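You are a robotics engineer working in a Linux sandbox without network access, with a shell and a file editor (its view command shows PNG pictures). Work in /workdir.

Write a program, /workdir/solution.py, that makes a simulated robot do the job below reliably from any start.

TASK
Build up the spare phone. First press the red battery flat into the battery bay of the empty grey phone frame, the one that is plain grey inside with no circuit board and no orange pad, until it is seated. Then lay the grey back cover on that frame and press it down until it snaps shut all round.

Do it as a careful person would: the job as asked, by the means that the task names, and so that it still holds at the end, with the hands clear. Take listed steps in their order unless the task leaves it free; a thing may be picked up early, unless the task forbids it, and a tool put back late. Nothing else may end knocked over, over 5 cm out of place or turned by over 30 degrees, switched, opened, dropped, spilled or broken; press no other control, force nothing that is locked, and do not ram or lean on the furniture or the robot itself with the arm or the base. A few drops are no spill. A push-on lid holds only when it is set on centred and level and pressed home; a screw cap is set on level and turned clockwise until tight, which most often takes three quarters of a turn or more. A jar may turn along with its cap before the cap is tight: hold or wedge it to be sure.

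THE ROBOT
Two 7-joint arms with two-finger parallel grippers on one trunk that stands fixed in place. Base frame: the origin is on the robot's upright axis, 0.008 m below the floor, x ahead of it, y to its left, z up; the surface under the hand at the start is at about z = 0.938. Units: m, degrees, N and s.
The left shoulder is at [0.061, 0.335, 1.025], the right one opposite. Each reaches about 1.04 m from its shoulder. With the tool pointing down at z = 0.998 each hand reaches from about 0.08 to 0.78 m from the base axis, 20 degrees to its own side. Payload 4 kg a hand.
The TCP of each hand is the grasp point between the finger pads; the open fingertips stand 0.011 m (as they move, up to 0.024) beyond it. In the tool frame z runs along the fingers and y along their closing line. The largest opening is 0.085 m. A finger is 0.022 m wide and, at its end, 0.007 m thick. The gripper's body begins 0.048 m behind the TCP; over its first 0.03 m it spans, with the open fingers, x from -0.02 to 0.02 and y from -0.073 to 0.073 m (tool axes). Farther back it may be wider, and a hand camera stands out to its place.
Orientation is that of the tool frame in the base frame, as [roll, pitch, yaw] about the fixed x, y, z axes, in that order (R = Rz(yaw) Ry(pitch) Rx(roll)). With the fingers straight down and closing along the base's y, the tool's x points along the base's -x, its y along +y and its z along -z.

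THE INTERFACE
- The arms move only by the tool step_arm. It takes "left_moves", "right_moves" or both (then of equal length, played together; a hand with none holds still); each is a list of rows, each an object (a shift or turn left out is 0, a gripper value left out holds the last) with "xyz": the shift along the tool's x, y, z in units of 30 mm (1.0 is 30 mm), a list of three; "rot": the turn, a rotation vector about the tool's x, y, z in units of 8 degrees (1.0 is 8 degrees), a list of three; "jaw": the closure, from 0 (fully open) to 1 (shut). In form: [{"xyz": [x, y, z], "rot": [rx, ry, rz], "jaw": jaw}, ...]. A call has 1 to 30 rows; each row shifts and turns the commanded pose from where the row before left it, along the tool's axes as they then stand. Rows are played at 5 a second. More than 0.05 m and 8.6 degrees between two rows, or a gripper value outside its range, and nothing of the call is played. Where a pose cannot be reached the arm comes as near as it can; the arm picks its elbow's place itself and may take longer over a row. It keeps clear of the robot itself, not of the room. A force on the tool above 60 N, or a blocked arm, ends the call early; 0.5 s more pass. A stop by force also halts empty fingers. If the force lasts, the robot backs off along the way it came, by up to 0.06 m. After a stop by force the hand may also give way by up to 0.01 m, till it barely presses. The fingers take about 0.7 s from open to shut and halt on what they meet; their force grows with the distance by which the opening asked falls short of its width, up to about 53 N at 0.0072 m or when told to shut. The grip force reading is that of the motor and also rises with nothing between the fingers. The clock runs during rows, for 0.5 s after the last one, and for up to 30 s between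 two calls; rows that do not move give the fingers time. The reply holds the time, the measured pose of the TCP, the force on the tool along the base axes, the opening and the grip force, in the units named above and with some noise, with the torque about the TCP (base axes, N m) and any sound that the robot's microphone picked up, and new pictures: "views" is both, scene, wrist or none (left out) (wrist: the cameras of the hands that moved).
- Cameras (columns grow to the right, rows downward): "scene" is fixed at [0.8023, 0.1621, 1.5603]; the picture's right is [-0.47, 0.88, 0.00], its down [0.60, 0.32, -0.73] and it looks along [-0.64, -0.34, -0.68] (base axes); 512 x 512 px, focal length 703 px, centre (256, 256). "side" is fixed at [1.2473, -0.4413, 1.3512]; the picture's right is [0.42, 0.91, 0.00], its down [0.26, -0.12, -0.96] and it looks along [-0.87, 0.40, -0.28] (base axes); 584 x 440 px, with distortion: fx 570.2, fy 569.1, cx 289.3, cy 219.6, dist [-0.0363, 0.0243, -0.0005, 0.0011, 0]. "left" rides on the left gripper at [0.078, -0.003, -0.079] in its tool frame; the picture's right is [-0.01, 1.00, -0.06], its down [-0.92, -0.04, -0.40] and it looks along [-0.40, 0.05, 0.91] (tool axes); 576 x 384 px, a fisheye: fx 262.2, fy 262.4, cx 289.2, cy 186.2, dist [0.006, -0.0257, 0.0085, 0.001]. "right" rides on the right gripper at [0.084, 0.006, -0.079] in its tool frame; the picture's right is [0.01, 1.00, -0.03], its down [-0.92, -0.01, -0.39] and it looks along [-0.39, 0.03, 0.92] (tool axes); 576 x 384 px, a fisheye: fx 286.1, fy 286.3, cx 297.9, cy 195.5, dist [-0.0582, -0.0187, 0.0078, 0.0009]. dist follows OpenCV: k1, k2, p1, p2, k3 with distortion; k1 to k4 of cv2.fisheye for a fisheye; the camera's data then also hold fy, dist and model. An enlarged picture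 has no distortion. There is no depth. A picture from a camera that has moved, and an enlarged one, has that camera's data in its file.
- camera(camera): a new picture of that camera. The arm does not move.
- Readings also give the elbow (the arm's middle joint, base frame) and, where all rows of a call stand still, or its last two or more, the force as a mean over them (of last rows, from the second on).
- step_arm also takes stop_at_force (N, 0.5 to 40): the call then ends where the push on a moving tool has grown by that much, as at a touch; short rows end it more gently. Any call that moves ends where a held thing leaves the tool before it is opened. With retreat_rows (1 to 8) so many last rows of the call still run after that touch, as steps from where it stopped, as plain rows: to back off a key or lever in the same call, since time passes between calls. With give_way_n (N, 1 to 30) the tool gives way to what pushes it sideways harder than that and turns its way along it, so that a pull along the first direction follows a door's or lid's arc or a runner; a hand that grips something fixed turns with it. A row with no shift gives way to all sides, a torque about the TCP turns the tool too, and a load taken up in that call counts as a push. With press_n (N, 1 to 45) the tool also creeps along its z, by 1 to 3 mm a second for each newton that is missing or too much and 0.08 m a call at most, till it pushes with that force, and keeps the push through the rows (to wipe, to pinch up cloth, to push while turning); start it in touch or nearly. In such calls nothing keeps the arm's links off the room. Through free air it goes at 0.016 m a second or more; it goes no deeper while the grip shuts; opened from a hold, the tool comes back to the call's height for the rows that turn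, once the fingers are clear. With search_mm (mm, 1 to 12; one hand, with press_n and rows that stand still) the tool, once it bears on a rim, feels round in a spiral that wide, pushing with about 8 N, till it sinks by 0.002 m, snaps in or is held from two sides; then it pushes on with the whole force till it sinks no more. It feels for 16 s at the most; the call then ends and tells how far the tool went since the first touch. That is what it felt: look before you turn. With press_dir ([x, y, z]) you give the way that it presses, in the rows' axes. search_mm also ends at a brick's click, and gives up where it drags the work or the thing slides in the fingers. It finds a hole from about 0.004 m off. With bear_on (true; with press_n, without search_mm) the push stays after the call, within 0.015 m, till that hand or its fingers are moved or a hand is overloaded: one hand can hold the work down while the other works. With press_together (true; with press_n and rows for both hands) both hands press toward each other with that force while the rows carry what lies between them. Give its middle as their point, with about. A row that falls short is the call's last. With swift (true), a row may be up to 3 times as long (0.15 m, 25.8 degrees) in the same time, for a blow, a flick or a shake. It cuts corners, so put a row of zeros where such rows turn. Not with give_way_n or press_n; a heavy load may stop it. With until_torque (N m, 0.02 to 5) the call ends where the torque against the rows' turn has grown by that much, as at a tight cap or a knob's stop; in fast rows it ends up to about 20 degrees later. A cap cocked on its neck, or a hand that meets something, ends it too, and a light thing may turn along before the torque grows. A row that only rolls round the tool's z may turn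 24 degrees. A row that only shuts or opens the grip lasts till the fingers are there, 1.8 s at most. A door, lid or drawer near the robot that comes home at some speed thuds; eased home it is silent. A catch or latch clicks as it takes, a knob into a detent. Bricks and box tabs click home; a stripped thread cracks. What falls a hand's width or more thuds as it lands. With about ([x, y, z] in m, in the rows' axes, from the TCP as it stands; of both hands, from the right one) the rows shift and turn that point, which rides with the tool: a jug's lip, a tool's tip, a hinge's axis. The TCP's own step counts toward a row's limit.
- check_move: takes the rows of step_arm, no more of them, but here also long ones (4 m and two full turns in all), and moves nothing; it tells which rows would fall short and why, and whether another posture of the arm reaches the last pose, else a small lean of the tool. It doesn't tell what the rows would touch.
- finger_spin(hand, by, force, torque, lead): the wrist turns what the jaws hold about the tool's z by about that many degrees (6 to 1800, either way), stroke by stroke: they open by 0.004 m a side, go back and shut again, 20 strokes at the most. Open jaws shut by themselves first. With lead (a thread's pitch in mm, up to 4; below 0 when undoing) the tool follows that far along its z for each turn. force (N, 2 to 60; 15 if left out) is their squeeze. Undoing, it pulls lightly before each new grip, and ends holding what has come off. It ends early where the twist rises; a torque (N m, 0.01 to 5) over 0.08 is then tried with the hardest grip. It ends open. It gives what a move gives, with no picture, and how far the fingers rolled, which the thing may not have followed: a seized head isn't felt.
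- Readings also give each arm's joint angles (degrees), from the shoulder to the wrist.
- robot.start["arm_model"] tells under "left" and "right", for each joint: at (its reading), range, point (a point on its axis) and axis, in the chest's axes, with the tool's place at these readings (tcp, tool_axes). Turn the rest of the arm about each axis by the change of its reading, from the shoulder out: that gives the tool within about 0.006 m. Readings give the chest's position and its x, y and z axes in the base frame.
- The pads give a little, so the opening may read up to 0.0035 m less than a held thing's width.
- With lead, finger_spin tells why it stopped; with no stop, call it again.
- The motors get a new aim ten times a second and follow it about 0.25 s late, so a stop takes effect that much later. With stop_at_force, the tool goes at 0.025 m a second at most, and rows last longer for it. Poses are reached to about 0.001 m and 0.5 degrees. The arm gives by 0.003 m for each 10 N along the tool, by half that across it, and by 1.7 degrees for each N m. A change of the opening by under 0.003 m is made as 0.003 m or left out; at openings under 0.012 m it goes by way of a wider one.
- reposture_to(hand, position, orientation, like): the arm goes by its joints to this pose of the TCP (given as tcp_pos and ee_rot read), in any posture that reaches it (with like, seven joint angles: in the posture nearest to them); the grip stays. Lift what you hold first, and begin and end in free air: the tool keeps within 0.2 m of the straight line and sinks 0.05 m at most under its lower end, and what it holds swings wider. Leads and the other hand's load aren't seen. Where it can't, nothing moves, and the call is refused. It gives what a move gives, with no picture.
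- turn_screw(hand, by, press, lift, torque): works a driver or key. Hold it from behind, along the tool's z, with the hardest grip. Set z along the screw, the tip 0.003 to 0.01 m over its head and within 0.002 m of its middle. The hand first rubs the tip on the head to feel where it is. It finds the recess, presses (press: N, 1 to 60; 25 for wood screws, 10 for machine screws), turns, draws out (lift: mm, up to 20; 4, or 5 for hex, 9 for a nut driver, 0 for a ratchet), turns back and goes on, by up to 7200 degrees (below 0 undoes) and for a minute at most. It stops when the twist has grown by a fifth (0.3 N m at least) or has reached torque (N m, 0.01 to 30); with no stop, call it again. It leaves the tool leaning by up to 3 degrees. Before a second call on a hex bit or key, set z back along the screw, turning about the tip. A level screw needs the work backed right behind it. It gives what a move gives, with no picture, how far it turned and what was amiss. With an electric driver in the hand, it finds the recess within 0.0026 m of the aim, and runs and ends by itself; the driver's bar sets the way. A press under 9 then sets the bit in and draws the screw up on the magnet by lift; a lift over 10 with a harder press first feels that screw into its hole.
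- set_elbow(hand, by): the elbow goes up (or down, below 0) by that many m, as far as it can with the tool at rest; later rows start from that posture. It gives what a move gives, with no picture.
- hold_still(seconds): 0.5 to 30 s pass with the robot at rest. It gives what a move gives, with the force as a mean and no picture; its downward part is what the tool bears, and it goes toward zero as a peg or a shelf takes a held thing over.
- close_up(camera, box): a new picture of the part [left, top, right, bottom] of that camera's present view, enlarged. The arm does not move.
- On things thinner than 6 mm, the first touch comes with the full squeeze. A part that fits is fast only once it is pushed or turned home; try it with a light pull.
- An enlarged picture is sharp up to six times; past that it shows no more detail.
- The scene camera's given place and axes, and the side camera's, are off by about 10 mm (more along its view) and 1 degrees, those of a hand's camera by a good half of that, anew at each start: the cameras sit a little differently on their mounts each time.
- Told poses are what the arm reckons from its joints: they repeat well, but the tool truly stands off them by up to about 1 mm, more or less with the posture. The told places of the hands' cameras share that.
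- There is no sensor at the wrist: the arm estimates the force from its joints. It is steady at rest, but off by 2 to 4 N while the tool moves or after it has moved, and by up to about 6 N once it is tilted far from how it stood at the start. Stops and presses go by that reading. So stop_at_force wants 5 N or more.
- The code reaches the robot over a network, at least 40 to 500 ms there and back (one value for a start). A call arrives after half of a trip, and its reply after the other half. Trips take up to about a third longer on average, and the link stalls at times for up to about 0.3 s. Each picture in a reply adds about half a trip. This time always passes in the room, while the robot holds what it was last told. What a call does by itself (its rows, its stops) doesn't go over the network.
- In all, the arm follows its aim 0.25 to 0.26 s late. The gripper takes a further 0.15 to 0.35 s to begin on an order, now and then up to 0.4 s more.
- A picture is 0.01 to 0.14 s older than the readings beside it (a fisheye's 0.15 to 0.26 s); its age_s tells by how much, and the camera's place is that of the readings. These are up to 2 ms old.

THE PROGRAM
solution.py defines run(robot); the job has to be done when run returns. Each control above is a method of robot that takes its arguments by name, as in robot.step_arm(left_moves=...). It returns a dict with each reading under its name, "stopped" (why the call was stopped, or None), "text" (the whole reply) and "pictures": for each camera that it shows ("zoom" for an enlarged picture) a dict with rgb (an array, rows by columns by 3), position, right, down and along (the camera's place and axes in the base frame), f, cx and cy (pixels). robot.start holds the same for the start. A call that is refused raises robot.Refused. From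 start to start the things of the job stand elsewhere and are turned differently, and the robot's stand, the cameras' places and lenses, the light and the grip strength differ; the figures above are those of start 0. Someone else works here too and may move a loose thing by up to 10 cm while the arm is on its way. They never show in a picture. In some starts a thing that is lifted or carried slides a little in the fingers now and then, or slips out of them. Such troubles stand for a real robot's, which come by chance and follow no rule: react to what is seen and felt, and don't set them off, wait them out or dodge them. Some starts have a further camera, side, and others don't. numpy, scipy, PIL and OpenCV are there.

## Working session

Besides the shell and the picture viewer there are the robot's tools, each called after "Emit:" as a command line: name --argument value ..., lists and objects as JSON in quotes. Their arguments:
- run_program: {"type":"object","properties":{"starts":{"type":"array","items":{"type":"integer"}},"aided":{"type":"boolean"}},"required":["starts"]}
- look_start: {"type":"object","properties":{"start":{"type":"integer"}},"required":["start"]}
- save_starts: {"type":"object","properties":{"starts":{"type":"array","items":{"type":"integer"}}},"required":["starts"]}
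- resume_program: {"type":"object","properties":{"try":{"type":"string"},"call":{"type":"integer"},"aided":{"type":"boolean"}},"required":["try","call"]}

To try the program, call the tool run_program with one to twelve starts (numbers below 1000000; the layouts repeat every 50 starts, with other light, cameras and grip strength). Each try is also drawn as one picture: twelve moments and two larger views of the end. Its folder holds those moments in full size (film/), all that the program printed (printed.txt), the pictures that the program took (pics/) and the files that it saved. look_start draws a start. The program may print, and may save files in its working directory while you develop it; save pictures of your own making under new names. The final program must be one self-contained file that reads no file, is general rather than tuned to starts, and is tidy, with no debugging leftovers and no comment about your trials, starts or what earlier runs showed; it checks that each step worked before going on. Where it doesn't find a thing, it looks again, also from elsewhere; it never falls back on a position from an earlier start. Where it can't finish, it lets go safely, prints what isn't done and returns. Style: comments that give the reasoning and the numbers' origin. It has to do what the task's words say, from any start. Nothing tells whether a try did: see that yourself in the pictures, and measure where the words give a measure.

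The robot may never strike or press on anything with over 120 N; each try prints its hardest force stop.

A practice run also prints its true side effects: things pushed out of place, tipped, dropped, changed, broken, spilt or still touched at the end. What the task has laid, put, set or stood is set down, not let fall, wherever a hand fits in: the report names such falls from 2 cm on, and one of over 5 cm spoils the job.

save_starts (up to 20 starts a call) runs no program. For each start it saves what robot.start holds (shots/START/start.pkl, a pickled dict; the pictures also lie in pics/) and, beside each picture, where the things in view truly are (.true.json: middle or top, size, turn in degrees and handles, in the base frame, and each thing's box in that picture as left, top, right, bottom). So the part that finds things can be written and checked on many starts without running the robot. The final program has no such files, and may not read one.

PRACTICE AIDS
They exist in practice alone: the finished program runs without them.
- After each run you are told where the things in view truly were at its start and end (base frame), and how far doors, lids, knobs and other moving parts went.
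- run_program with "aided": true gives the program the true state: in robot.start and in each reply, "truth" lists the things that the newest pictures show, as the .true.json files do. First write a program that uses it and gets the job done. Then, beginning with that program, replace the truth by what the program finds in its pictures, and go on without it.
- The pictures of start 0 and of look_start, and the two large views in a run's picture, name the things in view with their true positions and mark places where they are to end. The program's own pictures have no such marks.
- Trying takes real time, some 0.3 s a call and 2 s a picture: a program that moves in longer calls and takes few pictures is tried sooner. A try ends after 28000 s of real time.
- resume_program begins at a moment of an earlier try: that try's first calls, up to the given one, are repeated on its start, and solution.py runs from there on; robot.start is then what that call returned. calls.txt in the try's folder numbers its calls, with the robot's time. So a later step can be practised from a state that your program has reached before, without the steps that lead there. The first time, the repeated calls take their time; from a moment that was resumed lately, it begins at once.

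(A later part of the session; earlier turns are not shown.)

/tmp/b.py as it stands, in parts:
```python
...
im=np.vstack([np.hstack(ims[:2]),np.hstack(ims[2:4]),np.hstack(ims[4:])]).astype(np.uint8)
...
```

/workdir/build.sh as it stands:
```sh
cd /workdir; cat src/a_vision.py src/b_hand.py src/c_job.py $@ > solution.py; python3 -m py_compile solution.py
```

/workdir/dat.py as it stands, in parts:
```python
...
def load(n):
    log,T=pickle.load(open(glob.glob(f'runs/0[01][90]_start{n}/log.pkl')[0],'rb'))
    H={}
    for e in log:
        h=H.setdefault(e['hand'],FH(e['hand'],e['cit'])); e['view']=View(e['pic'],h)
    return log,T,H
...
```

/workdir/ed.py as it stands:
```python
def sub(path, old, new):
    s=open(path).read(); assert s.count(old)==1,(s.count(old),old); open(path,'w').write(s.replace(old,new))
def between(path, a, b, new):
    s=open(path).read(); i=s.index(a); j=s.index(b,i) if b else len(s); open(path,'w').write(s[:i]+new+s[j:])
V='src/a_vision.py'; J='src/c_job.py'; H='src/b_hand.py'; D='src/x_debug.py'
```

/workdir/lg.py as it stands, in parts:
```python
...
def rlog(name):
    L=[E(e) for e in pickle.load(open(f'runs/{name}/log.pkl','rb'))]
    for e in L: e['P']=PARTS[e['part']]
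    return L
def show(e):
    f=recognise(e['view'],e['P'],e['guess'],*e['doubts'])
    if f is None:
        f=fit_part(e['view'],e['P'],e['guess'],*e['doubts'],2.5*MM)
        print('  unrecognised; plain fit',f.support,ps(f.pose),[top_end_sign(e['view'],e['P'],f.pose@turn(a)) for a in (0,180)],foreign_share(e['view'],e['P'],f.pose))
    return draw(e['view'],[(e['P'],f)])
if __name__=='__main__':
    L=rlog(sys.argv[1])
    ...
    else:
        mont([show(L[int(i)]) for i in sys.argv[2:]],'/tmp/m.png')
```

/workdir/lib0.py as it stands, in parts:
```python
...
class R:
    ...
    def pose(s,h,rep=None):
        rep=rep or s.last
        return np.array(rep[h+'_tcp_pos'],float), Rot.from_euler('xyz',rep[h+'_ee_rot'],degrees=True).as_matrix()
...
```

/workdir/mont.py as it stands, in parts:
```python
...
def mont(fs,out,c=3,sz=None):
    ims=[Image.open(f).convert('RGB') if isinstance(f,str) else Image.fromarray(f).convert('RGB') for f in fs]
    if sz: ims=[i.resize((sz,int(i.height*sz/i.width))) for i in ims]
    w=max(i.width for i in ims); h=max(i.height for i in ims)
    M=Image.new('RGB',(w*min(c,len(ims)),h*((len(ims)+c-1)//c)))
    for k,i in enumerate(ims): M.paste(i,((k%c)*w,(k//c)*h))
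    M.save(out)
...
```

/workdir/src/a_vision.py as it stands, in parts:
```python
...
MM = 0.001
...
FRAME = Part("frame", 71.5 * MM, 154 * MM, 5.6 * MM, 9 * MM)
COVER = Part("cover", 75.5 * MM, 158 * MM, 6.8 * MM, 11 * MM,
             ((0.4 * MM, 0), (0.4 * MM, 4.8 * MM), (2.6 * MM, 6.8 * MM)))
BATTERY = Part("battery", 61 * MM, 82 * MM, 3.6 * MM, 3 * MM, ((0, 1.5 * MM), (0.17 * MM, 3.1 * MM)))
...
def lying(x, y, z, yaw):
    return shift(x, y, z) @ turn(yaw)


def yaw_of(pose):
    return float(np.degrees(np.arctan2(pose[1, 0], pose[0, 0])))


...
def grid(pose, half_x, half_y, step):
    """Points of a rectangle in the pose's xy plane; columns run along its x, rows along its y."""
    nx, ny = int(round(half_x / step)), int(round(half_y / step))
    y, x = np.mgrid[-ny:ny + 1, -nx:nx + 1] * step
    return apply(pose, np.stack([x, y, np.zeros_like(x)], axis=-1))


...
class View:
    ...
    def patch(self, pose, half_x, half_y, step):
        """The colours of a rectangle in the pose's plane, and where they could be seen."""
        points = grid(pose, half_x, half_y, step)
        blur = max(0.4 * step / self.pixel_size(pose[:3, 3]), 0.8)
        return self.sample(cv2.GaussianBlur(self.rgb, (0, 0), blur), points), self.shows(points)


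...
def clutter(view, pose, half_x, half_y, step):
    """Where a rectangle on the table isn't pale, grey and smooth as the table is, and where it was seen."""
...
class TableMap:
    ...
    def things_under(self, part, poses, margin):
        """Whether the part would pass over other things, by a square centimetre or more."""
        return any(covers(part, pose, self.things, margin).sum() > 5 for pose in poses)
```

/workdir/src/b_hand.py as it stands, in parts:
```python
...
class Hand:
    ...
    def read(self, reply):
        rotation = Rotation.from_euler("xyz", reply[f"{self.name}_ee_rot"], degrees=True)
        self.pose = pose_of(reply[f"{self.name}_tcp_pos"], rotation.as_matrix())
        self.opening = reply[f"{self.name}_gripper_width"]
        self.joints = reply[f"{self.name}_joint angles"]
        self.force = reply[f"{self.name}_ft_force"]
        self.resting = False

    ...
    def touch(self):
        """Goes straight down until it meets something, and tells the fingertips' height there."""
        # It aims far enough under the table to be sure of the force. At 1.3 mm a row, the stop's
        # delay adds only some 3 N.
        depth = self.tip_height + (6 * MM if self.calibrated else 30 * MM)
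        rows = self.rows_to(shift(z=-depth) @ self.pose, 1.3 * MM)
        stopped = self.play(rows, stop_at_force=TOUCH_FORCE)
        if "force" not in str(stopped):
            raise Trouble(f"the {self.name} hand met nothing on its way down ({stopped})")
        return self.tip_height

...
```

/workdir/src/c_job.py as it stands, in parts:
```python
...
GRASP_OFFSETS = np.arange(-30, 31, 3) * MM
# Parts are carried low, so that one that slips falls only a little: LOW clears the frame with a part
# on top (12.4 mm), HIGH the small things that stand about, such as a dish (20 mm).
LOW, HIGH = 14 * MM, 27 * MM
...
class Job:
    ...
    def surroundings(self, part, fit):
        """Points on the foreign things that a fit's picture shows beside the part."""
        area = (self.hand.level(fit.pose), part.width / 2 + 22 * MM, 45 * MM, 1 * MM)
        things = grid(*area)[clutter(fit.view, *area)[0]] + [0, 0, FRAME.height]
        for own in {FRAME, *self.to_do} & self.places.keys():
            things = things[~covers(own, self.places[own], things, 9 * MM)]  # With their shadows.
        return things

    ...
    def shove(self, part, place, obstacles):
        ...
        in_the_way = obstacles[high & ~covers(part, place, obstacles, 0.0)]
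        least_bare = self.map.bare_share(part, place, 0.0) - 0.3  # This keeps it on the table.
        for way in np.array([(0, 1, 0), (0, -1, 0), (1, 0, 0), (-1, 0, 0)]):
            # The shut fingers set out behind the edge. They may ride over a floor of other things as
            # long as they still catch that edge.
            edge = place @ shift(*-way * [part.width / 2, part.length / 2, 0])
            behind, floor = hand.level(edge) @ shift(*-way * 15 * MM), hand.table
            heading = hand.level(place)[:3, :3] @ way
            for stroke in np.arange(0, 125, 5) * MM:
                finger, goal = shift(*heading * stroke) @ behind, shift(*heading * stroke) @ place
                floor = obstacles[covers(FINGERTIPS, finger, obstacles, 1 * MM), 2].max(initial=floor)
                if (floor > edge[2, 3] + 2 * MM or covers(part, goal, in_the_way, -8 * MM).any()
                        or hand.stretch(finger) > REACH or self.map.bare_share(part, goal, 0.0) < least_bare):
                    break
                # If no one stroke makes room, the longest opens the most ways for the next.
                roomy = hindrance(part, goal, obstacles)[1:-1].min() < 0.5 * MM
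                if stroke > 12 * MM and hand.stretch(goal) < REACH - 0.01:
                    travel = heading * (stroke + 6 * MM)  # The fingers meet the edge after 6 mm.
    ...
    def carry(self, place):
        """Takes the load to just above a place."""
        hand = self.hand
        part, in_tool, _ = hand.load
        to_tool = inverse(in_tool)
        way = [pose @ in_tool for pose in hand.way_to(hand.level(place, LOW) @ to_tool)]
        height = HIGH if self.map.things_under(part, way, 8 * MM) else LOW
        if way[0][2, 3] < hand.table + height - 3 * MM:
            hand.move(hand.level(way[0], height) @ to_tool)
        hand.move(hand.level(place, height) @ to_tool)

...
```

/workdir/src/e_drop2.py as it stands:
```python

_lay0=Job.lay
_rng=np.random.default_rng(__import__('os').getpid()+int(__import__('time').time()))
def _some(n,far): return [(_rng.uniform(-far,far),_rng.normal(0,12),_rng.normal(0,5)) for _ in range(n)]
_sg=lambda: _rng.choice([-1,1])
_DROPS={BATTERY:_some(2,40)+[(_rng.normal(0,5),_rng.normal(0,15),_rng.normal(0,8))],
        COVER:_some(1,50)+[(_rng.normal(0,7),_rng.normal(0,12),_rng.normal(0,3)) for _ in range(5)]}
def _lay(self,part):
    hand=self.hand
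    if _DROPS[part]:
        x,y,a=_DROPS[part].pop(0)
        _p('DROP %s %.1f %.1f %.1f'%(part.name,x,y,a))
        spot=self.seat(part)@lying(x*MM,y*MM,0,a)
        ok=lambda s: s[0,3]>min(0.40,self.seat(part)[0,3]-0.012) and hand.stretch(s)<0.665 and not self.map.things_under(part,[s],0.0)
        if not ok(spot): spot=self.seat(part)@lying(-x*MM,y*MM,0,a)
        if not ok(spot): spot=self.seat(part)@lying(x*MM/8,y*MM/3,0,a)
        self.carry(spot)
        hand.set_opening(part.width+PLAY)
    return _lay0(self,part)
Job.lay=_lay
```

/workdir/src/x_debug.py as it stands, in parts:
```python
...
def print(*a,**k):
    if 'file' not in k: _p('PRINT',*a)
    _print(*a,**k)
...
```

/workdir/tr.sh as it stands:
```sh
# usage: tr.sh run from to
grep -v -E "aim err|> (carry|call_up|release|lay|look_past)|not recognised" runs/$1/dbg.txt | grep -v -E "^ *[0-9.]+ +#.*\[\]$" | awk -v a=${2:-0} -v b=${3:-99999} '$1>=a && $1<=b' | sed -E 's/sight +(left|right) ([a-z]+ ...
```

Emit:
run_program --starts '[101,106,109,110,112,113]'

```text
start 101: the program ran to its end; ended at 806 s after 482 calls; force stops 0; side effects: none; picture: runs/034_start101/film.png
truly, at the start (base frame, m): spare phone frame middle [0.445, 0.022, 0.926], turned 81.0 degrees; red phone battery middle [0.489, 0.141, 0.925], turned 107.0 degrees; grey back cover middle [0.514, -0.159, 0.927], turned -169.0 degrees; scrap shield can middle [0.633, 0.108, 0.932], turned -169.0 degrees; scrap shield can middle [0.647, 0.121, 0.932], turned 71.0 degrees; steel scrap dish middle [0.644, 0.111, 0.933], turned 71.0 degrees; scrap shield can middle [0.651, 0.102, 0.932], turned -49.0 degrees; corroded green board middle [0.668, 0.294, 0.925], turned 179.0 degrees; cleaner start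 button middle [0.759, 0.244, 0.997], slid to -0.0 (shut 0.0, open 0.003); battery bracket middle [0.693, -0.111, 0.93], turned to 0.0 degrees (shut 0.0, open 95.0); green phone battery middle [0.686, -0.075, 0.927], turned -137.0 degrees; hot plate dial middle [0.772, 0.072, 0.981], turned to 0.0 degrees (shut 0.0, open 90.0); black phone under repair middle [0.7, -0.089, 0.927], turned -137.0 degrees
truly, at the end (base frame, m): spare phone frame middle [0.45, 0.023, 0.926], turned 81.0 degrees; alcohol dispenser middle [0.722, -0.487, 0.962], turned 91.0 degrees; black back cover middle [0.699, -0.331, 0.927], turned 173.0 degrees; customer phone middle [0.699, -0.331, 0.926], turned 173.0 degrees
truly, parts that move: cleaner start button slides from 0 (shut) to 3 (open) mm: -0 at the start, -0 to -0 on the way, -0 at the end; battery bracket turns from 0 (shut) to 95 (open) degrees: 0 at the start, 0 to 0 on the way, 0 at the end; hot plate dial turns from 0 (shut) to 90 (open) degrees: 0 at the start, 0 to 0 on the way, 0 at the end; phone power key slides from 0 (shut) to 1 (open) mm: -0 at the start, -0 to -0 on the way, -0 at the end; alcohol dispenser dish slides from 0 (shut) to 5 (open) mm: -0 at the start, -0 to -0 on the way, -0 at the end; cleaner lid turns from 0 (shut) to 100 (open) degrees: -0 at the start, -0 to -0 on the way, -0 at the end
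Looking again: the battery slipped out of the fingers.
Looking again: the battery slipped out of the fingers.
Looking again: the battery was laid down to be gripped anew.
Looking again: the battery slipped out of the fingers.
Looking again: the battery slipped out of the fingers.
Looking again: the battery slipped out of the fingers.
The battery is pressed home, with a snap; its top is 5.7 to 5.8 mm above the table.
Looking again: the cover slipped out of the fingers.
Looking again: the cover slipped out of the fingers.
Looking again: the cover slipped out of the fingers.
Looking again: the cover was laid down to be gripped anew.
Looking again: the cover slipped out of the fingers.
Looking again: the cover slipped out of the fingers.
Looking again: the cover was laid down to be gripped anew.
Looking again: the cover slipped out of the fingers.
Looking again: the cover was laid down to be gripped anew.
The cover is pressed home, with a snap; its top is 7.4 to 7.5 mm above the table.

start 106: the program ran to its end; ended at 957 s after 549 calls; force stops 0; side effects: none; picture: runs/034_start106/film.png
truly, at the start (base frame, m): spare phone frame middle [0.527, -0.063, 0.928], turned -96.0 degrees; grey back cover middle [0.522, -0.213, 0.929], turned 168.0 degrees; red phone battery middle [0.521, 0.106, 0.927], turned 99.0 degrees; battery bracket middle [0.676, -0.119, 0.932], turned to 0.0 degrees (shut 0.0, open 95.0); black phone under repair middle [0.698, -0.125, 0.929], turned 136.0 degrees; green phone battery middle [0.712, -0.11, 0.929], turned 136.0 degrees; black back cover middle [0.686, -0.378, 0.929], turned 162.0 degrees; customer phone middle [0.686, -0.378, 0.928], turned 162.0 degrees; scrap shield can middle [0.679, 0.071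, 0.934], turned -155.0 degrees; scrap shield can middle [0.69, 0.087, 0.934], turned 85.0 degrees; steel scrap dish middle [0.689, 0.076, 0.935], turned 85.0 degrees; alcohol dispenser dish middle [0.642, -0.538, 1.011], slid to -0.0 (shut 0.0, open 0.005)
truly, at the end (base frame, m): spare phone frame middle [0.53, -0.058, 0.928], turned -97.0 degrees; alcohol dispenser dish middle [0.642, -0.538, 1.011], slid to -0.0 (shut 0.0, open 0.005); alcohol dispenser middle [0.642, -0.538, 0.964], turned 94.0 degrees; black back cover middle [0.686, -0.378, 0.929], turned 162.0 degrees; customer phone middle [0.686, -0.378, 0.928], turned 162.0 degrees
truly, parts that move: battery bracket turns from 0 (shut) to 95 (open) degrees: 0 at the start, 0 to 0 on the way, 0 at the end; alcohol dispenser dish slides from 0 (shut) to 5 (open) mm: -0 at the start, -0 to -0 on the way, -0 at the end; cleaner start button slides from 0 (shut) to 3 (open) mm: -0 at the start, -0 to -0 on the way, -0 at the end; hot plate dial turns from 0 (shut) to 90 (open) degrees: 0 at the start, 0 to 0 on the way, 0 at the end; bracket screw turns from 0 (shut) to 720 (open) degrees: 0 at the start, 0 to 0 on the way, 0 at the end
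Looking again: the battery slipped out of the fingers.
Looking again: the battery was laid down to be gripped anew.
Looking again: the battery slipped out of the fingers.
Looking again: the battery was laid down to be gripped anew.
Looking again: the battery slipped out of the fingers.
The battery is pressed home, with a snap; its top is 5.5 to 5.7 mm above the table.
Looking again: the cover slipped out of the fingers.
Looking again: the cover was laid down to be gripped anew.
Looking again: the cover slipped out of the fingers.
Looking again: the cover was laid down to be gripped anew.
Looking again: the cover slipped out of the fingers.
Looking again: the cover was laid down to be gripped anew.
Looking again: the cover slipped out of the fingers.
Looking again: the cover was laid down to be gripped anew.
Looking again: the cover slipped out of the fingers.
Looking again: the cover was laid down to be gripped anew.
Looking again: the cover slipped out of the fingers.
Looking again: the cover was laid down to be gripped anew.
The cover is pressed home, with a snap; its top is 7.3 to 7.5 mm above the table.

start 109: the program ran to its end; ended at 730 s after 479 calls; force stops 0; side effects: none; picture: runs/034_start109/film.png
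truly, at the start (base frame, m): spare phone frame middle [0.411, -0.136, 0.929], turned -172.0 degrees; red phone battery middle [0.466, 0.169, 0.928], turned 108.0 degrees; grey back cover middle [0.505, -0.147, 0.93], turned -169.0 degrees; scrap shield can middle [0.615, 0.132, 0.935], turned 174.0 degrees; steel scrap dish middle [0.626, 0.131, 0.936], turned 54.0 degrees; scrap shield can middle [0.63, 0.121, 0.935], turned -66.0 degrees; scrap shield can middle [0.632, 0.14, 0.935], turned 54.0 degrees; corroded green board middle [0.62, 0.319, 0.928], turned -170.0 degrees; bracket screw middle [0.637, -0.066, 0.934], turned to 0.0 degrees (shut 0.0, open 720.0); cleaner start button middle [0.711, 0.282, 0.999], slid to -0.0 (shut 0.0, open 0.003); battery bracket middle [0.648, -0.056, 0.933], turned to 0.0 degrees (shut 0.0, open 95.0); hot plate dial middle [0.735, 0.111, 0.984], turned to 0.0 degrees (shut 0.0, open 90.0)
truly, at the end (base frame, m): spare phone frame middle [0.419, -0.135, 0.929], turned -170.0 degrees; alcohol dispenser dish middle [0.701, -0.429, 1.012], slid to -0.0 (shut 0.0, open 0.005); alcohol dispenser middle [0.701, -0.429, 0.965], turned 69.0 degrees; corroded green board middle [0.62, 0.319, 0.928], turned -170.0 degrees; cleaner start button middle [0.711, 0.282, 0.999], slid to -0.0 (shut 0.0, open 0.003); black back cover middle [0.684, -0.278, 0.93], turned -167.0 degrees; customer phone middle [0.684, -0.278, 0.929], turned -167.0 degrees; soldering iron lead middle [0.631, 0.748, 0.93]; grey back cover middle [0.419, -0.135, 0.93], turned -170.0 degrees; ultrasonic cleaner middle [0.795, 0.328, 0.973], turned -86.0 degrees; red phone battery middle [0.415, -0.115, 0.93], turned -170.0 degrees
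truly, parts that move: bracket screw turns from 0 (shut) to 720 (open) degrees: 0 at the start, 0 to 0 on the way, 0 at the end; cleaner start button slides from 0 (shut) to 3 (open) mm: -0 at the start, -0 to -0 on the way, -0 at the end; battery bracket turns from 0 (shut) to 95 (open) degrees: 0 at the start, 0 to 0 on the way, 0 at the end; hot plate dial turns from 0 (shut) to 90 (open) degrees: 0 at the start, 0 to 0 on the way, 0 at the end; cleaner lid turns from 0 (shut) to 100 (open) degrees: -0 at the start, -0 to -0 on the way, -0 at the end; alcohol dispenser dish slides from 0 (shut) to 5 (open) mm: -0 at the start, -0 to -0 on the way, -0 at the end; curing lamp button slides from 0 (shut) to 3 (open) mm: -0 at the start, -0 to -0 on the way, -0 at the end
Looking again: the battery slipped out of the fingers.
Looking again: the battery was laid down to be gripped anew.
Looking again: the battery slipped out of the fingers.
Looking again: the battery slipped out of the fingers.
The battery is pressed home, with a snap; its top is 5.9 to 6.0 mm above the table.
Looking again: the cover slipped out of the fingers.
Looking again: the cover slipped out of the fingers.
Looking again: the cover was laid down to be gripped anew.
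Looking again: the cover slipped out of the fingers.
Looking again: the cover was laid down to be gripped anew.
Looking again: the cover slipped out of the fingers.
Looking again: the cover was laid down to be gripped anew.
Looking again: the cover slipped out of the fingers.
Looking again: the cover slipped out of the fingers.
Looking again: the cover was laid down to be gripped anew.
The cover is pressed home, with a snap; its top is 7.2 to 7.4 mm above the table.

start 110: the program ran to its end; ended at 978 s after 482 calls; force stops 0; side effects: none; picture: runs/034_start110/film.png
truly, at the start (base frame, m): spare phone frame middle [0.483, -0.019, 0.94], turned -136.0 degrees; grey back cover middle [0.506, -0.233, 0.941], turned 159.0 degrees; red phone battery middle [0.492, 0.088, 0.939], turned 77.0 degrees; scrap shield can middle [0.659, 0.102, 0.945], turned 111.0 degrees; scrap shield can middle [0.656, 0.084, 0.945], turned -129.0 degrees; battery bracket middle [0.663, -0.17, 0.944], turned to 0.0 degrees (shut 0.0, open 95.0); steel scrap dish middle [0.663, 0.092, 0.947], turned 111.0 degrees; scrap shield can middle [0.674, 0.09, 0.945], turned -9.0 degrees; black phone under repair middle [0.684, -0.161, 0.94], turned 174.0 degrees; green phone battery middle [0.686, -0.141, 0.941], turned 174.0 degrees; corroded green board middle [0.703, 0.209, 0.938], turned 166.0 degrees; black back cover middle [0.65, -0.394, 0.941], turned 176.0 degrees; customer phone middle [0.65, -0.394, 0.94], turned 176.0 degrees; cleaner start button middle [0.779, 0.152, 1.01], slid to -0.0 (shut 0.0, open 0.003); hot plate dial middle [0.773, -0.02, 0.995], turned to 0.0 degrees (shut 0.0, open 90.0); alcohol dispenser dish middle [0.619, -0.538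, 1.023], slid to -0.0 (shut 0.0, open 0.005)
truly, at the end (base frame, m): spare phone frame middle [0.484, -0.02, 0.94], turned -135.0 degrees; alcohol dispenser dish middle [0.619, -0.538, 1.023], slid to -0.0 (shut 0.0, open 0.005); alcohol dispenser middle [0.619, -0.538, 0.976], turned 61.0 degrees; black back cover middle [0.65, -0.394, 0.941], turned 176.0 degrees; customer phone middle [0.65, -0.394, 0.94], turned 176.0 degrees; phone middle frame middle [0.784, -0.401, 0.949], turned 177.0 degrees; blue opening pick middle [0.793, -0.497, 0.947], turned 104.0 degrees; corroded green board middle [0.703, 0.209, 0.938], turned 166.0 degrees; soldering iron lead middle [0.782, 0.625, 0.941]
truly, parts that move: battery bracket turns from 0 (shut) to 95 (open) degrees: 0 at the start, 0 to 0 on the way, 0 at the end; cleaner start button slides from 0 (shut) to 3 (open) mm: -0 at the start, -0 to -0 on the way, -0 at the end; hot plate dial turns from 0 (shut) to 90 (open) degrees: 0 at the start, 0 to 0 on the way, 0 at the end; alcohol dispenser dish slides from 0 (shut) to 5 (open) mm: -0 at the start, -0 to -0 on the way, -0 at the end; cleaner lid turns from 0 (shut) to 100 (open) degrees: -0 at the start, -0 to -0 on the way, -0 at the end
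Looking again: the battery slipped out of the fingers.
Looking again: the battery was laid down to be gripped anew.
Looking again: the battery slipped out of the fingers.
Looking again: the battery slipped out of the fingers.
Looking again: the battery had to be pushed to a better place.
The battery is pressed home, with a snap; its top is 5.5 to 5.8 mm above the table.
Looking again: the cover slipped out of the fingers.
Looking again: the cover slipped out of the fingers.
Looking again: the cover was laid down to be gripped anew.
Looking again: the cover slipped out of the fingers.
Looking again: the cover was laid down to be gripped anew.
Looking again: the cover slipped out of the fingers.
Looking again: the cover was laid down to be gripped anew.
Looking again: the cover slipped out of the fingers.
Looking again: the cover slipped out of the fingers.
Looking again: the cover was laid down to be gripped anew.
The cover is pressed home, with a snap; its top is 7.6 to 7.7 mm above the table.

start 112: the program ran to its end; ended at 789 s after 466 calls; force stops 0; side effects: screw dish was pushed out of place; spare frame was pushed out of place; picture: runs/034_start112/film.png
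truly, at the start (base frame, m): spare phone frame middle [0.572, 0.218, 0.939], turned -1.0 degrees; red phone battery middle [0.483, 0.18, 0.938], turned 108.0 degrees; grey back cover middle [0.551, -0.159, 0.939], turned 168.0 degrees; corroded green board middle [0.654, 0.316, 0.937], turned -178.0 degrees; scrap shield can middle [0.663, 0.181, 0.944], turned -143.0 degrees; scrap shield can middle [0.67, 0.198, 0.944], turned 97.0 degrees; steel scrap dish middle [0.672, 0.187, 0.945], turned 97.0 degrees; scrap shield can middle [0.682, 0.183, 0.944], turned -23.0 degrees; green phone battery middle [0.688, -0.032, 0.94], turned -127.0 degrees; cleaner start button middle [0.736, 0.29, 1.009], slid to -0.0 (shut 0.0, open 0.003); battery bracket middle [0.7, -0.067, 0.943], turned to 0.0 degrees (shut 0.0, open 95.0); black phone under repair middle [0.703, -0.044, 0.939], turned -127.0 degrees; hot plate dial middle [0.768, 0.121, 0.994], turned to 0.0 degrees (shut 0.0, open 90.0)
truly, at the end (base frame, m): spare phone frame middle [0.52, 0.232, 0.939], turned -28.0 degrees; alcohol dispenser dish middle [0.726, -0.438, 1.021], slid to -0.0 (shut 0.0, open 0.005); grey back cover middle [0.52, 0.232, 0.94], turned -28.0 degrees; alcohol dispenser middle [0.726, -0.438, 0.975], turned 87.0 degrees; corroded green board middle [0.654, 0.316, 0.937], turned -178.0 degrees; red phone battery middle [0.511, 0.215, 0.94], turned -28.0 degrees; scrap shield can middle [0.567, 0.18, 0.944], turned 73.0 degrees; scrap shield can middle [0.579, 0.178, 0.944], turned -18.0 degrees; scrap shield can middle [0.57, 0.168, 0.944], turned -164.0 degrees; steel scrap dish middle [0.586, 0.174, 0.945], turned 97.0 degrees; black back cover middle [0.739, -0.267, 0.94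], turned -169.0 degrees; customer phone middle [0.739, -0.267, 0.939], turned -169.0 degrees; ultrasonic cleaner middle [0.818, 0.34, 0.982], turned -83.0 degrees
truly, parts that move: cleaner start button slides from 0 (shut) to 3 (open) mm: -0 at the start, -0 to -0 on the way, -0 at the end; battery bracket turns from 0 (shut) to 95 (open) degrees: 0 at the start, 0 to 0 on the way, 0 at the end; hot plate dial turns from 0 (shut) to 90 (open) degrees: 0 at the start, 0 to 0 on the way, 0 at the end; alcohol dispenser dish slides from 0 (shut) to 5 (open) mm: -0 at the start, -0 to -0 on the way, -0 at the end; cleaner lid turns from 0 (shut) to 100 (open) degrees: -0 at the start, -0 to -0 on the way, -0 at the end; curing lamp button slides from 0 (shut) to 3 (open) mm: -0 at the start, -0 to -0 on the way, -0 at the end; curing lamp tray slides from 0 (shut) to 175 (open) mm: 0 at the start, 0 to 0 on the way, 0 at the end; bracket screw turns from 0 (shut) to 720 (open) degrees: 0 at the start, 0 to 0 on the way, 0 at the end
Looking again: the battery slipped out of the fingers.
Looking again: the battery slipped out of the fingers.
Looking again: the battery was laid down to be gripped anew.
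Looking again: the frame is no longer where it was.
Looking again: the battery slipped out of the fingers.
Looking again: the battery slipped out of the fingers.
The battery is pressed home, with a snap; its top is 5.6 to 5.7 mm above the table.
Looking again: the cover slipped out of the fingers.
Looking again: the cover slipped out of the fingers.
Looking again: the cover slipped out of the fingers.
Looking again: the cover slipped out of the fingers.
Looking again: the cover was laid down to be gripped anew.
Looking again: the cover slipped out of the fingers.
Looking again: the cover was laid down to be gripped anew.
Looking again: the cover slipped out of the fingers.
The cover is pressed home, with a snap; its top is 7.3 to 7.7 mm above the table.

start 113: the program ran to its end; ended at 729 s after 439 calls; force stops 0; side effects: none; picture: runs/034_start113/film.png
truly, at the start (base frame, m): spare phone frame middle [0.382, -0.023, 0.925], turned 19.0 degrees; red phone battery middle [0.439, 0.094, 0.924], turned 96.0 degrees; grey back cover middle [0.446, -0.228, 0.926], turned 177.0 degrees; scrap shield can middle [0.593, 0.073, 0.93], turned -159.0 degrees; scrap shield can middle [0.605, 0.088, 0.93], turned 81.0 degrees; steel scrap dish middle [0.603, 0.077, 0.932], turned 81.0 degrees; scrap shield can middle [0.612, 0.07, 0.93], turned -39.0 degrees; battery bracket middle [0.596, -0.154, 0.929], turned to 0.0 degrees (shut 0.0, open 95.0); black phone under repair middle [0.617, -0.145, 0.925], turned 174.0 degrees; green phone battery middle [0.619, -0.125, 0.926], turned 174.0 degrees; corroded green board middle [0.607, 0.238, 0.923], turned 171.0 degrees; cleaner start button middle [0.698, 0.186, 0.995], slid to -0.0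 (shut 0.0, open 0.003); hot plate dial middle [0.703, 0.013, 0.98], turned to 0.0 degrees (shut 0.0, open 90.0); black back cover middle [0.609, -0.37, 0.926], turned -177.0 degrees; customer phone middle [0.609, -0.37, 0.925], turned -177.0 degrees
truly, at the end (base frame, m): spare phone frame middle [0.382, -0.021, 0.925], turned 20.0 degrees; alcohol dispenser dish middle [0.592, -0.524, 1.008], slid to -0.0 (shut 0.0, open 0.005); alcohol dispenser middle [0.592, -0.524, 0.961], turned 70.0 degrees; black back cover middle [0.609, -0.37, 0.926], turned -177.0 degrees; customer phone middle [0.609, -0.37, 0.925], turned -177.0 degrees; corroded green board middle [0.607, 0.238, 0.923], turned 171.0 degrees; soldering iron lead middle [0.669, 0.658, 0.926]; blue opening pick middle [0.755, -0.461, 0.932], turned 108.0 degrees; phone middle frame middle [0.739, -0.366, 0.934], turned -179.0 degrees; cleaner start button middle [0.698, 0.186, 0.995], slid to -0.0 (shut 0.0, open 0.003); curing lamp button middle [0.804, 0.343, 0.991], slid to -0.0 (shut 0.0, open 0.003); small green antenna board middle [0.752, -0.298, 0.936], turned -179.0 degrees; battery bracket middle [0.596, -0.154, 0.929], turned to 0.0 degrees (shut 0.0, open 95.0)
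truly, parts that move: battery bracket turns from 0 (shut) to 95 (open) degrees: 0 at the start, 0 to 0 on the way, 0 at the end; cleaner start button slides from 0 (shut) to 3 (open) mm: -0 at the start, -0 to -0 on the way, -0 at the end; hot plate dial turns from 0 (shut) to 90 (open) degrees: 0 at the start, 0 to 0 on the way, 0 at the end; cleaner lid turns from 0 (shut) to 100 (open) degrees: -0 at the start, -0 to -0 on the way, -0 at the end; bracket screw turns from 0 (shut) to 720 (open) degrees: 0 at the start, 0 to 0 on the way, 0 at the end; alcohol dispenser dish slides from 0 (shut) to 5 (open) mm: -0 at the start, -0 to -0 on the way, -0 at the end; curing lamp button slides from 0 (shut) to 3 (open) mm: -0 at the start, -0 to -0 on the way, -0 at the end
Looking again: the battery slipped out of the fingers.
Looking again: the battery was laid down to be gripped anew.
Looking again: the left hand met nothing on its way down (None).
Looking again: the battery slipped out of the fingers.
Looking again: the battery slipped out of the fingers.
The battery is pressed home, with a snap; its top is 5.6 to 5.6 mm above the table.
Looking again: the cover slipped out of the fingers.
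Looking again: the cover slipped out of the fingers.
Looking again: the cover slipped out of the fingers.
Looking again: the cover slipped out of the fingers.
Looking again: the cover was laid down to be gripped anew.
Looking again: the cover slipped out of the fingers.
Looking again: the cover was laid down to be gripped anew.
Looking again: the cover slipped out of the fingers.
Looking again: the cover was laid down to be gripped anew.
Looking again: the cover slipped out of the fingers.
The cover is pressed home, with a snap; its top is 7.4 to 7.5 mm above the table.
```

```bash
cd /workdir && grep -B32 -A3 -m1 "frame is no longer" runs/034_start112/dbg.txt | grep -v -E "aim err|not recog" | cut -c1-190; echo; grep -B16 -A3 -m1 "met nothing" runs/034_start113/dbg.txt | grep -v -E "aim err|not recog" | cut -c1-190
```

```text
 136.1 sight  left battery [601.50 187.27 950.57 y8.00 t0.14] -> Fit(0.91 [601.04 189.63 942.16 y7.13 t0.36])
 136.1 > call_up  (left -90) frame
 139.2 sight  left battery [601.04 189.63 942.16 y7.13 t0.36] -> Fit(0.99 [601.35 189.31 941.98 y7.09 t0.09])
 139.2 sight  left frame [571.99 218.47 936.05 y-0.67 t0.02] -> Fit(0.70 [573.15 220.52 936.02 y-0.23 t0.07])
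 139.2 rests_in_seat  battery -> False
 139.2 > pick  battery 0.00
 143.1 sight  left battery [601.35 189.31 941.98 y7.09 t0.09] -> Fit(1.00 [601.33 189.08 942.18 y7.10 t0.12])
 151.8 touch 2.20
 155.3 closed 60.7 tips 3.02
 156.8 free_place  battery [601.33 189.08 942.18 y7.10 t0.12] 16.00 (left) -> [481.33 189.08 935.90 y7.10 t0.00]
 156.8 > carry  [481.33 189.08 935.90 y7.10 t0.00]
 162.7       landed 0.73 -0.04 5.47 yaw 0.00
 162.7 lower  [481.33 189.08 935.90 y7.10 t0.00] 3.00 -> 5.47
 162.7 > release 
 166.8 PRINT Looking again: the battery was laid down to be gripped anew.
 169.8 sight  left battery [482.06 189.13 941.37 y7.10 t0.14] -> Fit(1.00 [481.74 188.90 942.05 y7.16 t0.15])
 169.8 > call_up  (left -90) frame
 173.5 sight  left frame [573.15 220.52 936.02 y-0.23 t0.07] -> None
 173.5 sight  left frame [523.15 185.52 935.90 y93.00 t0.00] -> None
 173.5 sight  left frame [533.15 210.52 931.32 y57.00 t0.00] -> None
 173.5 sight  left frame [513.15 228.02 940.48 y150.00 t0.00] -> None
 173.5 sight  left frame [473.15 223.02 931.32 y6.00 t0.00] -> None
 173.5 sight  left frame [555.65 228.02 935.90 y18.00 t0.00] -> None
 173.5 sight  left frame [480.65 153.02 931.32 y6.00 t0.00] -> None
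 173.5 PRINT Looking again: the frame is no longer where it was.
 173.5 > survey 
 186.7 sight  left frame [536.61 207.95 935.90 y57.00 t0.00] -> None

  94.7 sight  left battery [403.40 -22.99 928.13 y18.38 t0.85] -> Fit(1.00 [403.41 -23.07 928.12 y18.38 t0.86])
  94.7 hindrance [0 0 0 0 0 0 0 0 0 0 0 0 0 0 0 0 1 1 1 1 1]
 103.0 touch 2.40
 106.7 closed 60.8 tips 2.83
 108.2 free_place  battery [403.41 -23.07 928.12 y18.38 t0.86] 16.00 (left) -> [467.41 -7.07 922.40 y18.38 t0.00]
 108.2 > carry  [467.41 -7.07 922.40 y18.38 t0.00]
 114.9       landed 0.45 0.17 0.27 yaw 0.12
 114.9 lower  [467.41 -7.07 922.40 y18.38 t0.00] 3.00 -> 0.27
 114.9 > release 
 118.9 PRINT Looking again: the battery was laid down to be gripped anew.
 121.3 sight  left battery [467.78 -6.77 922.67 y18.50 t0.10] -> Fit(1.00 [470.83 -5.67 922.56 y18.35 t0.08])
 121.3 > call_up  (left -90) frame
 124.6 sight  left frame [382.52 -22.64 922.36 y19.08 t0.17] -> Fit(1.00 [383.66 -22.38 922.21 y19.08 t0.19])
 124.6 > pick  battery [0 0 0 0 0 0 0 0 0 0 0 0 0 0 0 0 0 0 0 0 0]
 127.9 sight  left battery [470.83 -5.67 922.56 y18.35 t0.08] -> Fit(1.00 [471.07 -5.74 922.43 y18.35 t0.09])
 135.6 PRINT Looking again: the left hand met nothing on its way down (None).
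 135.6 > survey 
 148.3 sight  left frame [381.03 -21.96 922.40 y18.00 t0.00] -> Fit(1.00 [383.28 -22.74 922.73 y19.11 t0.11])
 148.3 sight  left battery [471.03 -6.96 922.40 y18.00 t0.00] -> Fit(1.00 [470.60 -6.09 922.51 y18.46 t0.57])
```

View /workdir/runs/034_start112/film.png

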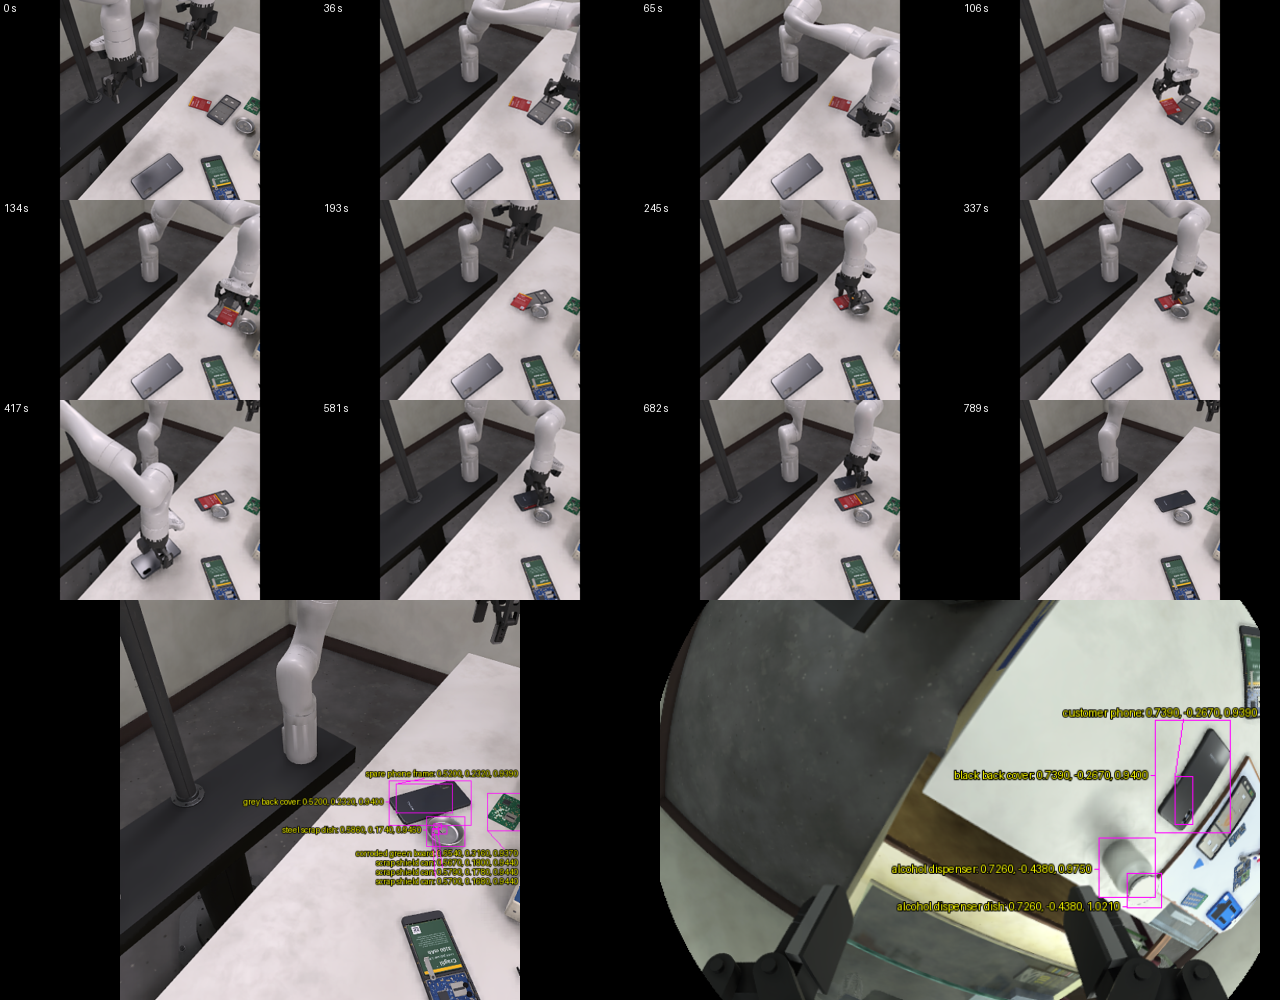

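```bash
cd /workdir && grep -n "" runs/034_start112/dbg.txt | grep -c . ; python3 lg.py 034_start112 | sed -n 14,24p; python3 - <<'E'
import json,glob
for n in (12,):
    for t in json.load(open(f'shots/{n}/pics/000_scene.true.json'))['things']:
        if t['centre'][0]<0.78 and abs(t['centre'][1])<0.6: print(t['name'],t['centre'],t.get('size'),t.get('foot_top_z'))
E
```

```text
326
13 107.3 left frame ((10, 10, 1.5, 0.3, 0.3, 5),) [571.74 218.30 935.90 y-0.65 t0.00] [571.99 218.47 936.05 y-0.67 t0.02]
14 111.0 left battery ((10, 10, 4, 2, 4, 5),) [522.09 191.94 935.90 y58.65 t0.00] [522.08 192.09 940.45 y58.64 t4.77]
15 136.1 left battery ((10, 10, 4, 2, 4, 5),) [601.50 187.27 935.90 y8.00 t0.00] [601.04 189.63 942.16 y7.13 t0.36]
16 139.2 left battery ((10, 10, 4, 2, 4, 5),) [601.04 189.63 935.90 y7.13 t0.00] [601.35 189.31 941.98 y7.09 t0.09]
17 139.2 left frame ((10, 10, 1.5, 0.3, 0.3, 5),) [571.99 218.47 935.90 y-0.67 t0.00] [573.15 220.52 936.02 y-0.23 t0.07]
18 143.1 left battery ((10, 10, 4, 2, 4, 5),) [601.35 189.31 935.90 y7.09 t0.00] [601.33 189.08 942.18 y7.10 t0.12]
19 169.8 left battery ((10, 10, 4, 2, 4, 5),) [482.06 189.13 935.90 y7.10 t0.00] [481.74 188.90 942.05 y7.16 t0.15]
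20 173.5 left frame ((10, 10, 1.5, 0.3, 0.3, 5),) [573.15 220.52 935.90 y-0.23 t0.00] None
21 173.5 left frame ((10, 10, 1.5, 0.3, 0.3, 5),) [523.15 185.52 935.90 y93.00 t0.00] None
22 173.5 left frame ((10, 10, 1.5, 0.3, 0.3, 5),) [533.15 210.52 935.90 y57.00 t0.00] None
23 173.5 left frame ((10, 10, 1.5, 0.3, 0.3, 5),) [513.15 228.02 935.90 y150.00 t0.00] None
spare phone frame [0.572, 0.218, 0.939] [0.072, 0.154, 0.006] [0.936, 0.941]
grey back cover [0.551, -0.159, 0.939] [0.076, 0.158, 0.007] [0.936, 0.943]
red phone battery [0.483, 0.18, 0.938] [0.061, 0.082, 0.004] [0.936, 0.939]
battery bracket [0.7, -0.067, 0.943] None None
green phone battery [0.688, -0.032, 0.94] [0.061, 0.082, 0.004] [0.938, 0.941]
black phone under repair [0.703, -0.044, 0.939] [0.072, 0.154, 0.007] [0.936, 0.943]
black back cover [0.739, -0.267, 0.94] [0.076, 0.158, 0.007] [0.936, 0.943]
customer phone [0.739, -0.267, 0.939] [0.072, 0.154, 0.006] [0.936, 0.941]
corroded green board [0.654, 0.316, 0.937] [0.056, 0.085, 0.003] [0.936, 0.938]
scrap shield can [0.663, 0.181, 0.944] [0.012, 0.01, 0.003] [0.943, 0.946]
scrap shield can [0.67, 0.198, 0.944] [0.012, 0.01, 0.003] [0.943, 0.946]
steel scrap dish [0.672, 0.187, 0.945] [0.07, 0.068, 0.019] [0.936, 0.955]
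scrap shield can [0.682, 0.183, 0.944] [0.012, 0.01, 0.003] [0.943, 0.946]
cleaner start button [0.736, 0.29, 1.009] None None
alcohol dispenser dish [0.726, -0.438, 1.021] None None
hot plate dial [0.768, 0.121, 0.994] None None
```

```bash
cd /workdir && cat > /tmp/t.py <<'E'
exec(open('lg.py').read().split("if __name")[0])
L=rlog('034_start112'); e=L[18]; v=e['view']; p=e['pose']
area=(lying(*p[:2,3],0.9359,yaw_of(p)),BATTERY.width/2+22*MM,45*MM,MM)
c,sh=clutter(v,*area); rgb,_=v.patch(*area); im=(np.clip(rgb,0,1)*255).astype(np.uint8); im[c,1]=0; im[~sh,0]=0
mont([show(e),cv2.resize(im,None,fx=5,fy=5),show(L[19])],'/tmp/m.png')
E
python3 /tmp/t.py
```

```text
(no output)
```

View /tmp/m.png

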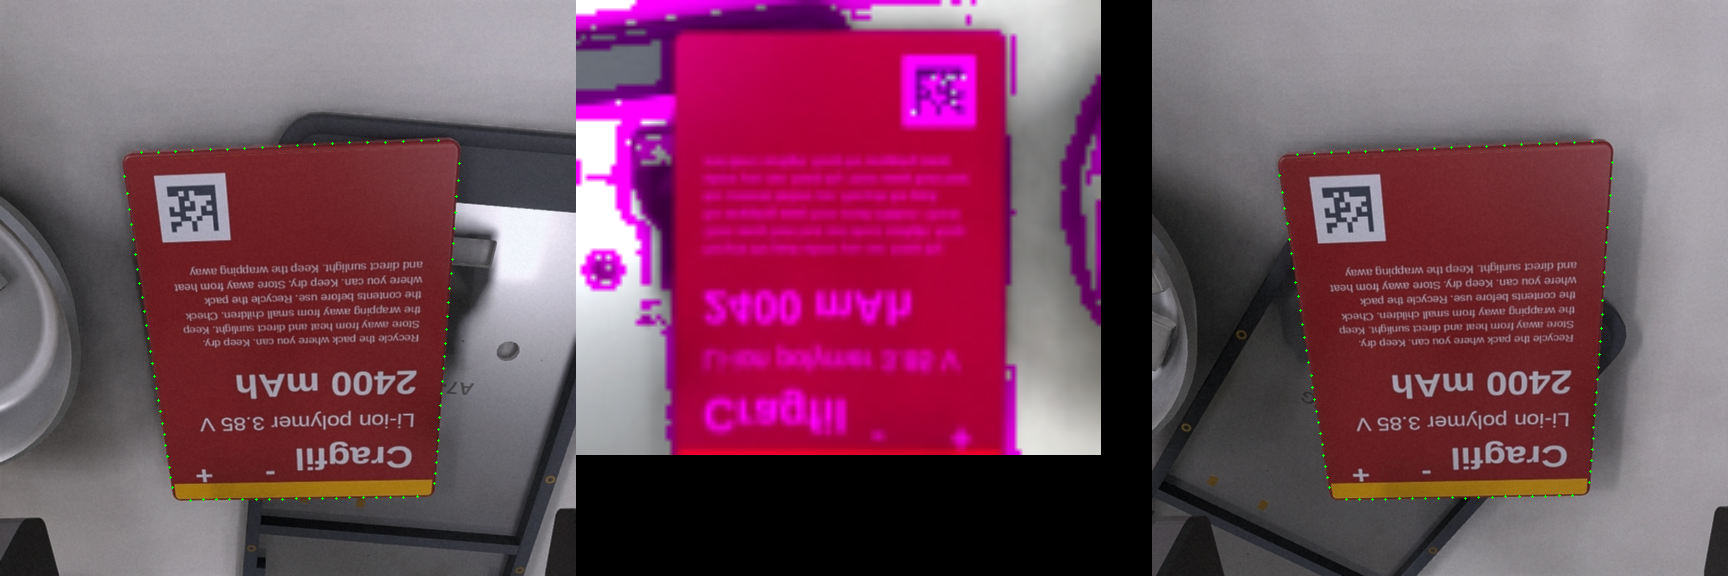

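```bash
cd /workdir && cat > /tmp/e.py <<'E'
exec(open('ed.py').read())
sub(J,'''        height = HIGH if self.map.things_under(part, way, 8 * MM) else LOW
''','''        # The fingers stand 11 mm out, and the rim of a dish is mapped up to 15 mm off, being seen aslant.
        height = HIGH if self.map.things_under(part, way, 28 * MM) else LOW
''')
sub(J,'''        things = grid(*area)[clutter(fit.view, *area)[0]] + [0, 0, FRAME.height]
''','''        things = grid(*area)[clutter(fit.view, *area)[0]]
        things[:, 2] = fit.pose[2, 3] + FRAME.height  # Their height is unknown, so they count as in the way.
''')
sub(J,'''            for stroke in np.arange(0, 125, 5) * MM:
''','''            for stroke in np.arange(0, LONGEST_SHOVE[part], 5 * MM):
''')
sub(J,'''# Parts are carried low''','''# A loose part may be pushed by most of the frame's length; the frame has to stay within 50 mm of its place.
LONGEST_SHOVE = {BATTERY: 122 * MM, COVER: 122 * MM, FRAME: 37 * MM}
# Parts are carried low''')
sub(H,"(6 * MM if self.calibrated else 30 * MM)","(10 * MM if self.calibrated else 30 * MM)")
E
python3 /tmp/e.py; sed -n '/def touch/,/def push/p' src/b_hand.py; grep -n "stop_at_force" runs/034_start113/calls.txt | sed -n 4,8p | cut -c1-200; ls runs/034_start113
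```

```text
    def touch(self):
        """Goes straight down until it meets something, and tells the fingertips' height there."""
        # It aims far enough under the table to be sure of the force. At 1.3 mm a row, the stop's
        # delay adds only some 3 N.
        depth = self.tip_height + (10 * MM if self.calibrated else 30 * MM)
        rows = self.rows_to(shift(z=-depth) @ self.pose, 1.3 * MM)
        stopped = self.play(rows, stop_at_force=TOUCH_FORCE)
        if "force" not in str(stopped):
            raise Trouble(f"the {self.name} hand met nothing on its way down ({stopped})")
        return self.tip_height

    def push(self, force):
calls.txt
dbg.txt
film
film.png
log.pkl
pics
printed.txt
solution.py
```

```bash
cd /workdir && for d in runs/03[0-4]*; do grep -B1 " closed " $d/dbg.txt | grep touch | awk '{print $3}'; done | python3 -c "
import sys,numpy as np
a=np.array([float(l) for l in sys.stdin]); print(len(a),np.sort(a)[:25],np.histogram(a,np.arange(-3,3,.5)))"; sed -n 70,84p runs/034_start113/calls.txt | cut -c1-200; sh tr.sh 034_start113 148 175
```

```text
291 [-0.15 -0.15 -0.13 -0.11 -0.05 -0.05  0.    0.    0.    0.    0.03  0.05
  0.08  0.09  0.09  0.1   0.1   0.1   0.1   0.1   0.1   0.13  0.13  0.13
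  0.18] (array([  0,   0,   0,   0,   0,   6, 110,  31,   2,   5,  14]), array([-3. , -2.5, -2. , -1.5, -1. , -0.5,  0. ,  0.5,  1. ,  1.5,  2. ,
        2.5]))
70 117.0 s step_arm
71 118.9 s step_arm
72 120.2 s step_arm
73 121.3 s step_arm
74 121.4 s close_up
75 123.5 s step_arm
76 124.6 s step_arm
77 124.8 s close_up
78 126.8 s step_arm
79 127.9 s step_arm
80 128.1 s close_up
81 129.5 s step_arm
82 130.8 s step_arm
83 135.6 s step_arm
84 137.7 s step_arm
 148.3 see left frame -> Fit(1.00 [383.28 -22.74 922.73 y19.11 t0.11])
 148.3 see left battery -> Fit(1.00 [470.60 -6.09 922.51 y18.46 t0.57])
 148.3 see right cover -> Fit(1.00 [449.41 -225.58 921.80 y176.40 t0.70])
 159.9 see left frame -> Fit(1.00 [383.86 -22.43 922.35 y19.08 t0.15])
 159.9 > pick  battery [0 0 0 0 0 0 0 0 0 0 0 0 0 0 0 0 0 0 0 0 0]
 163.0 see left battery -> Fit(1.00 [470.87 -5.78 922.47 y18.34 t0.10])
 170.5 touch 0.10
 174.1 closed 60.8 tips 0.33
```

```bash
cd /workdir && sh build.sh src/e_drop2.py src/x_debug.py
```

```text
(no output)
```

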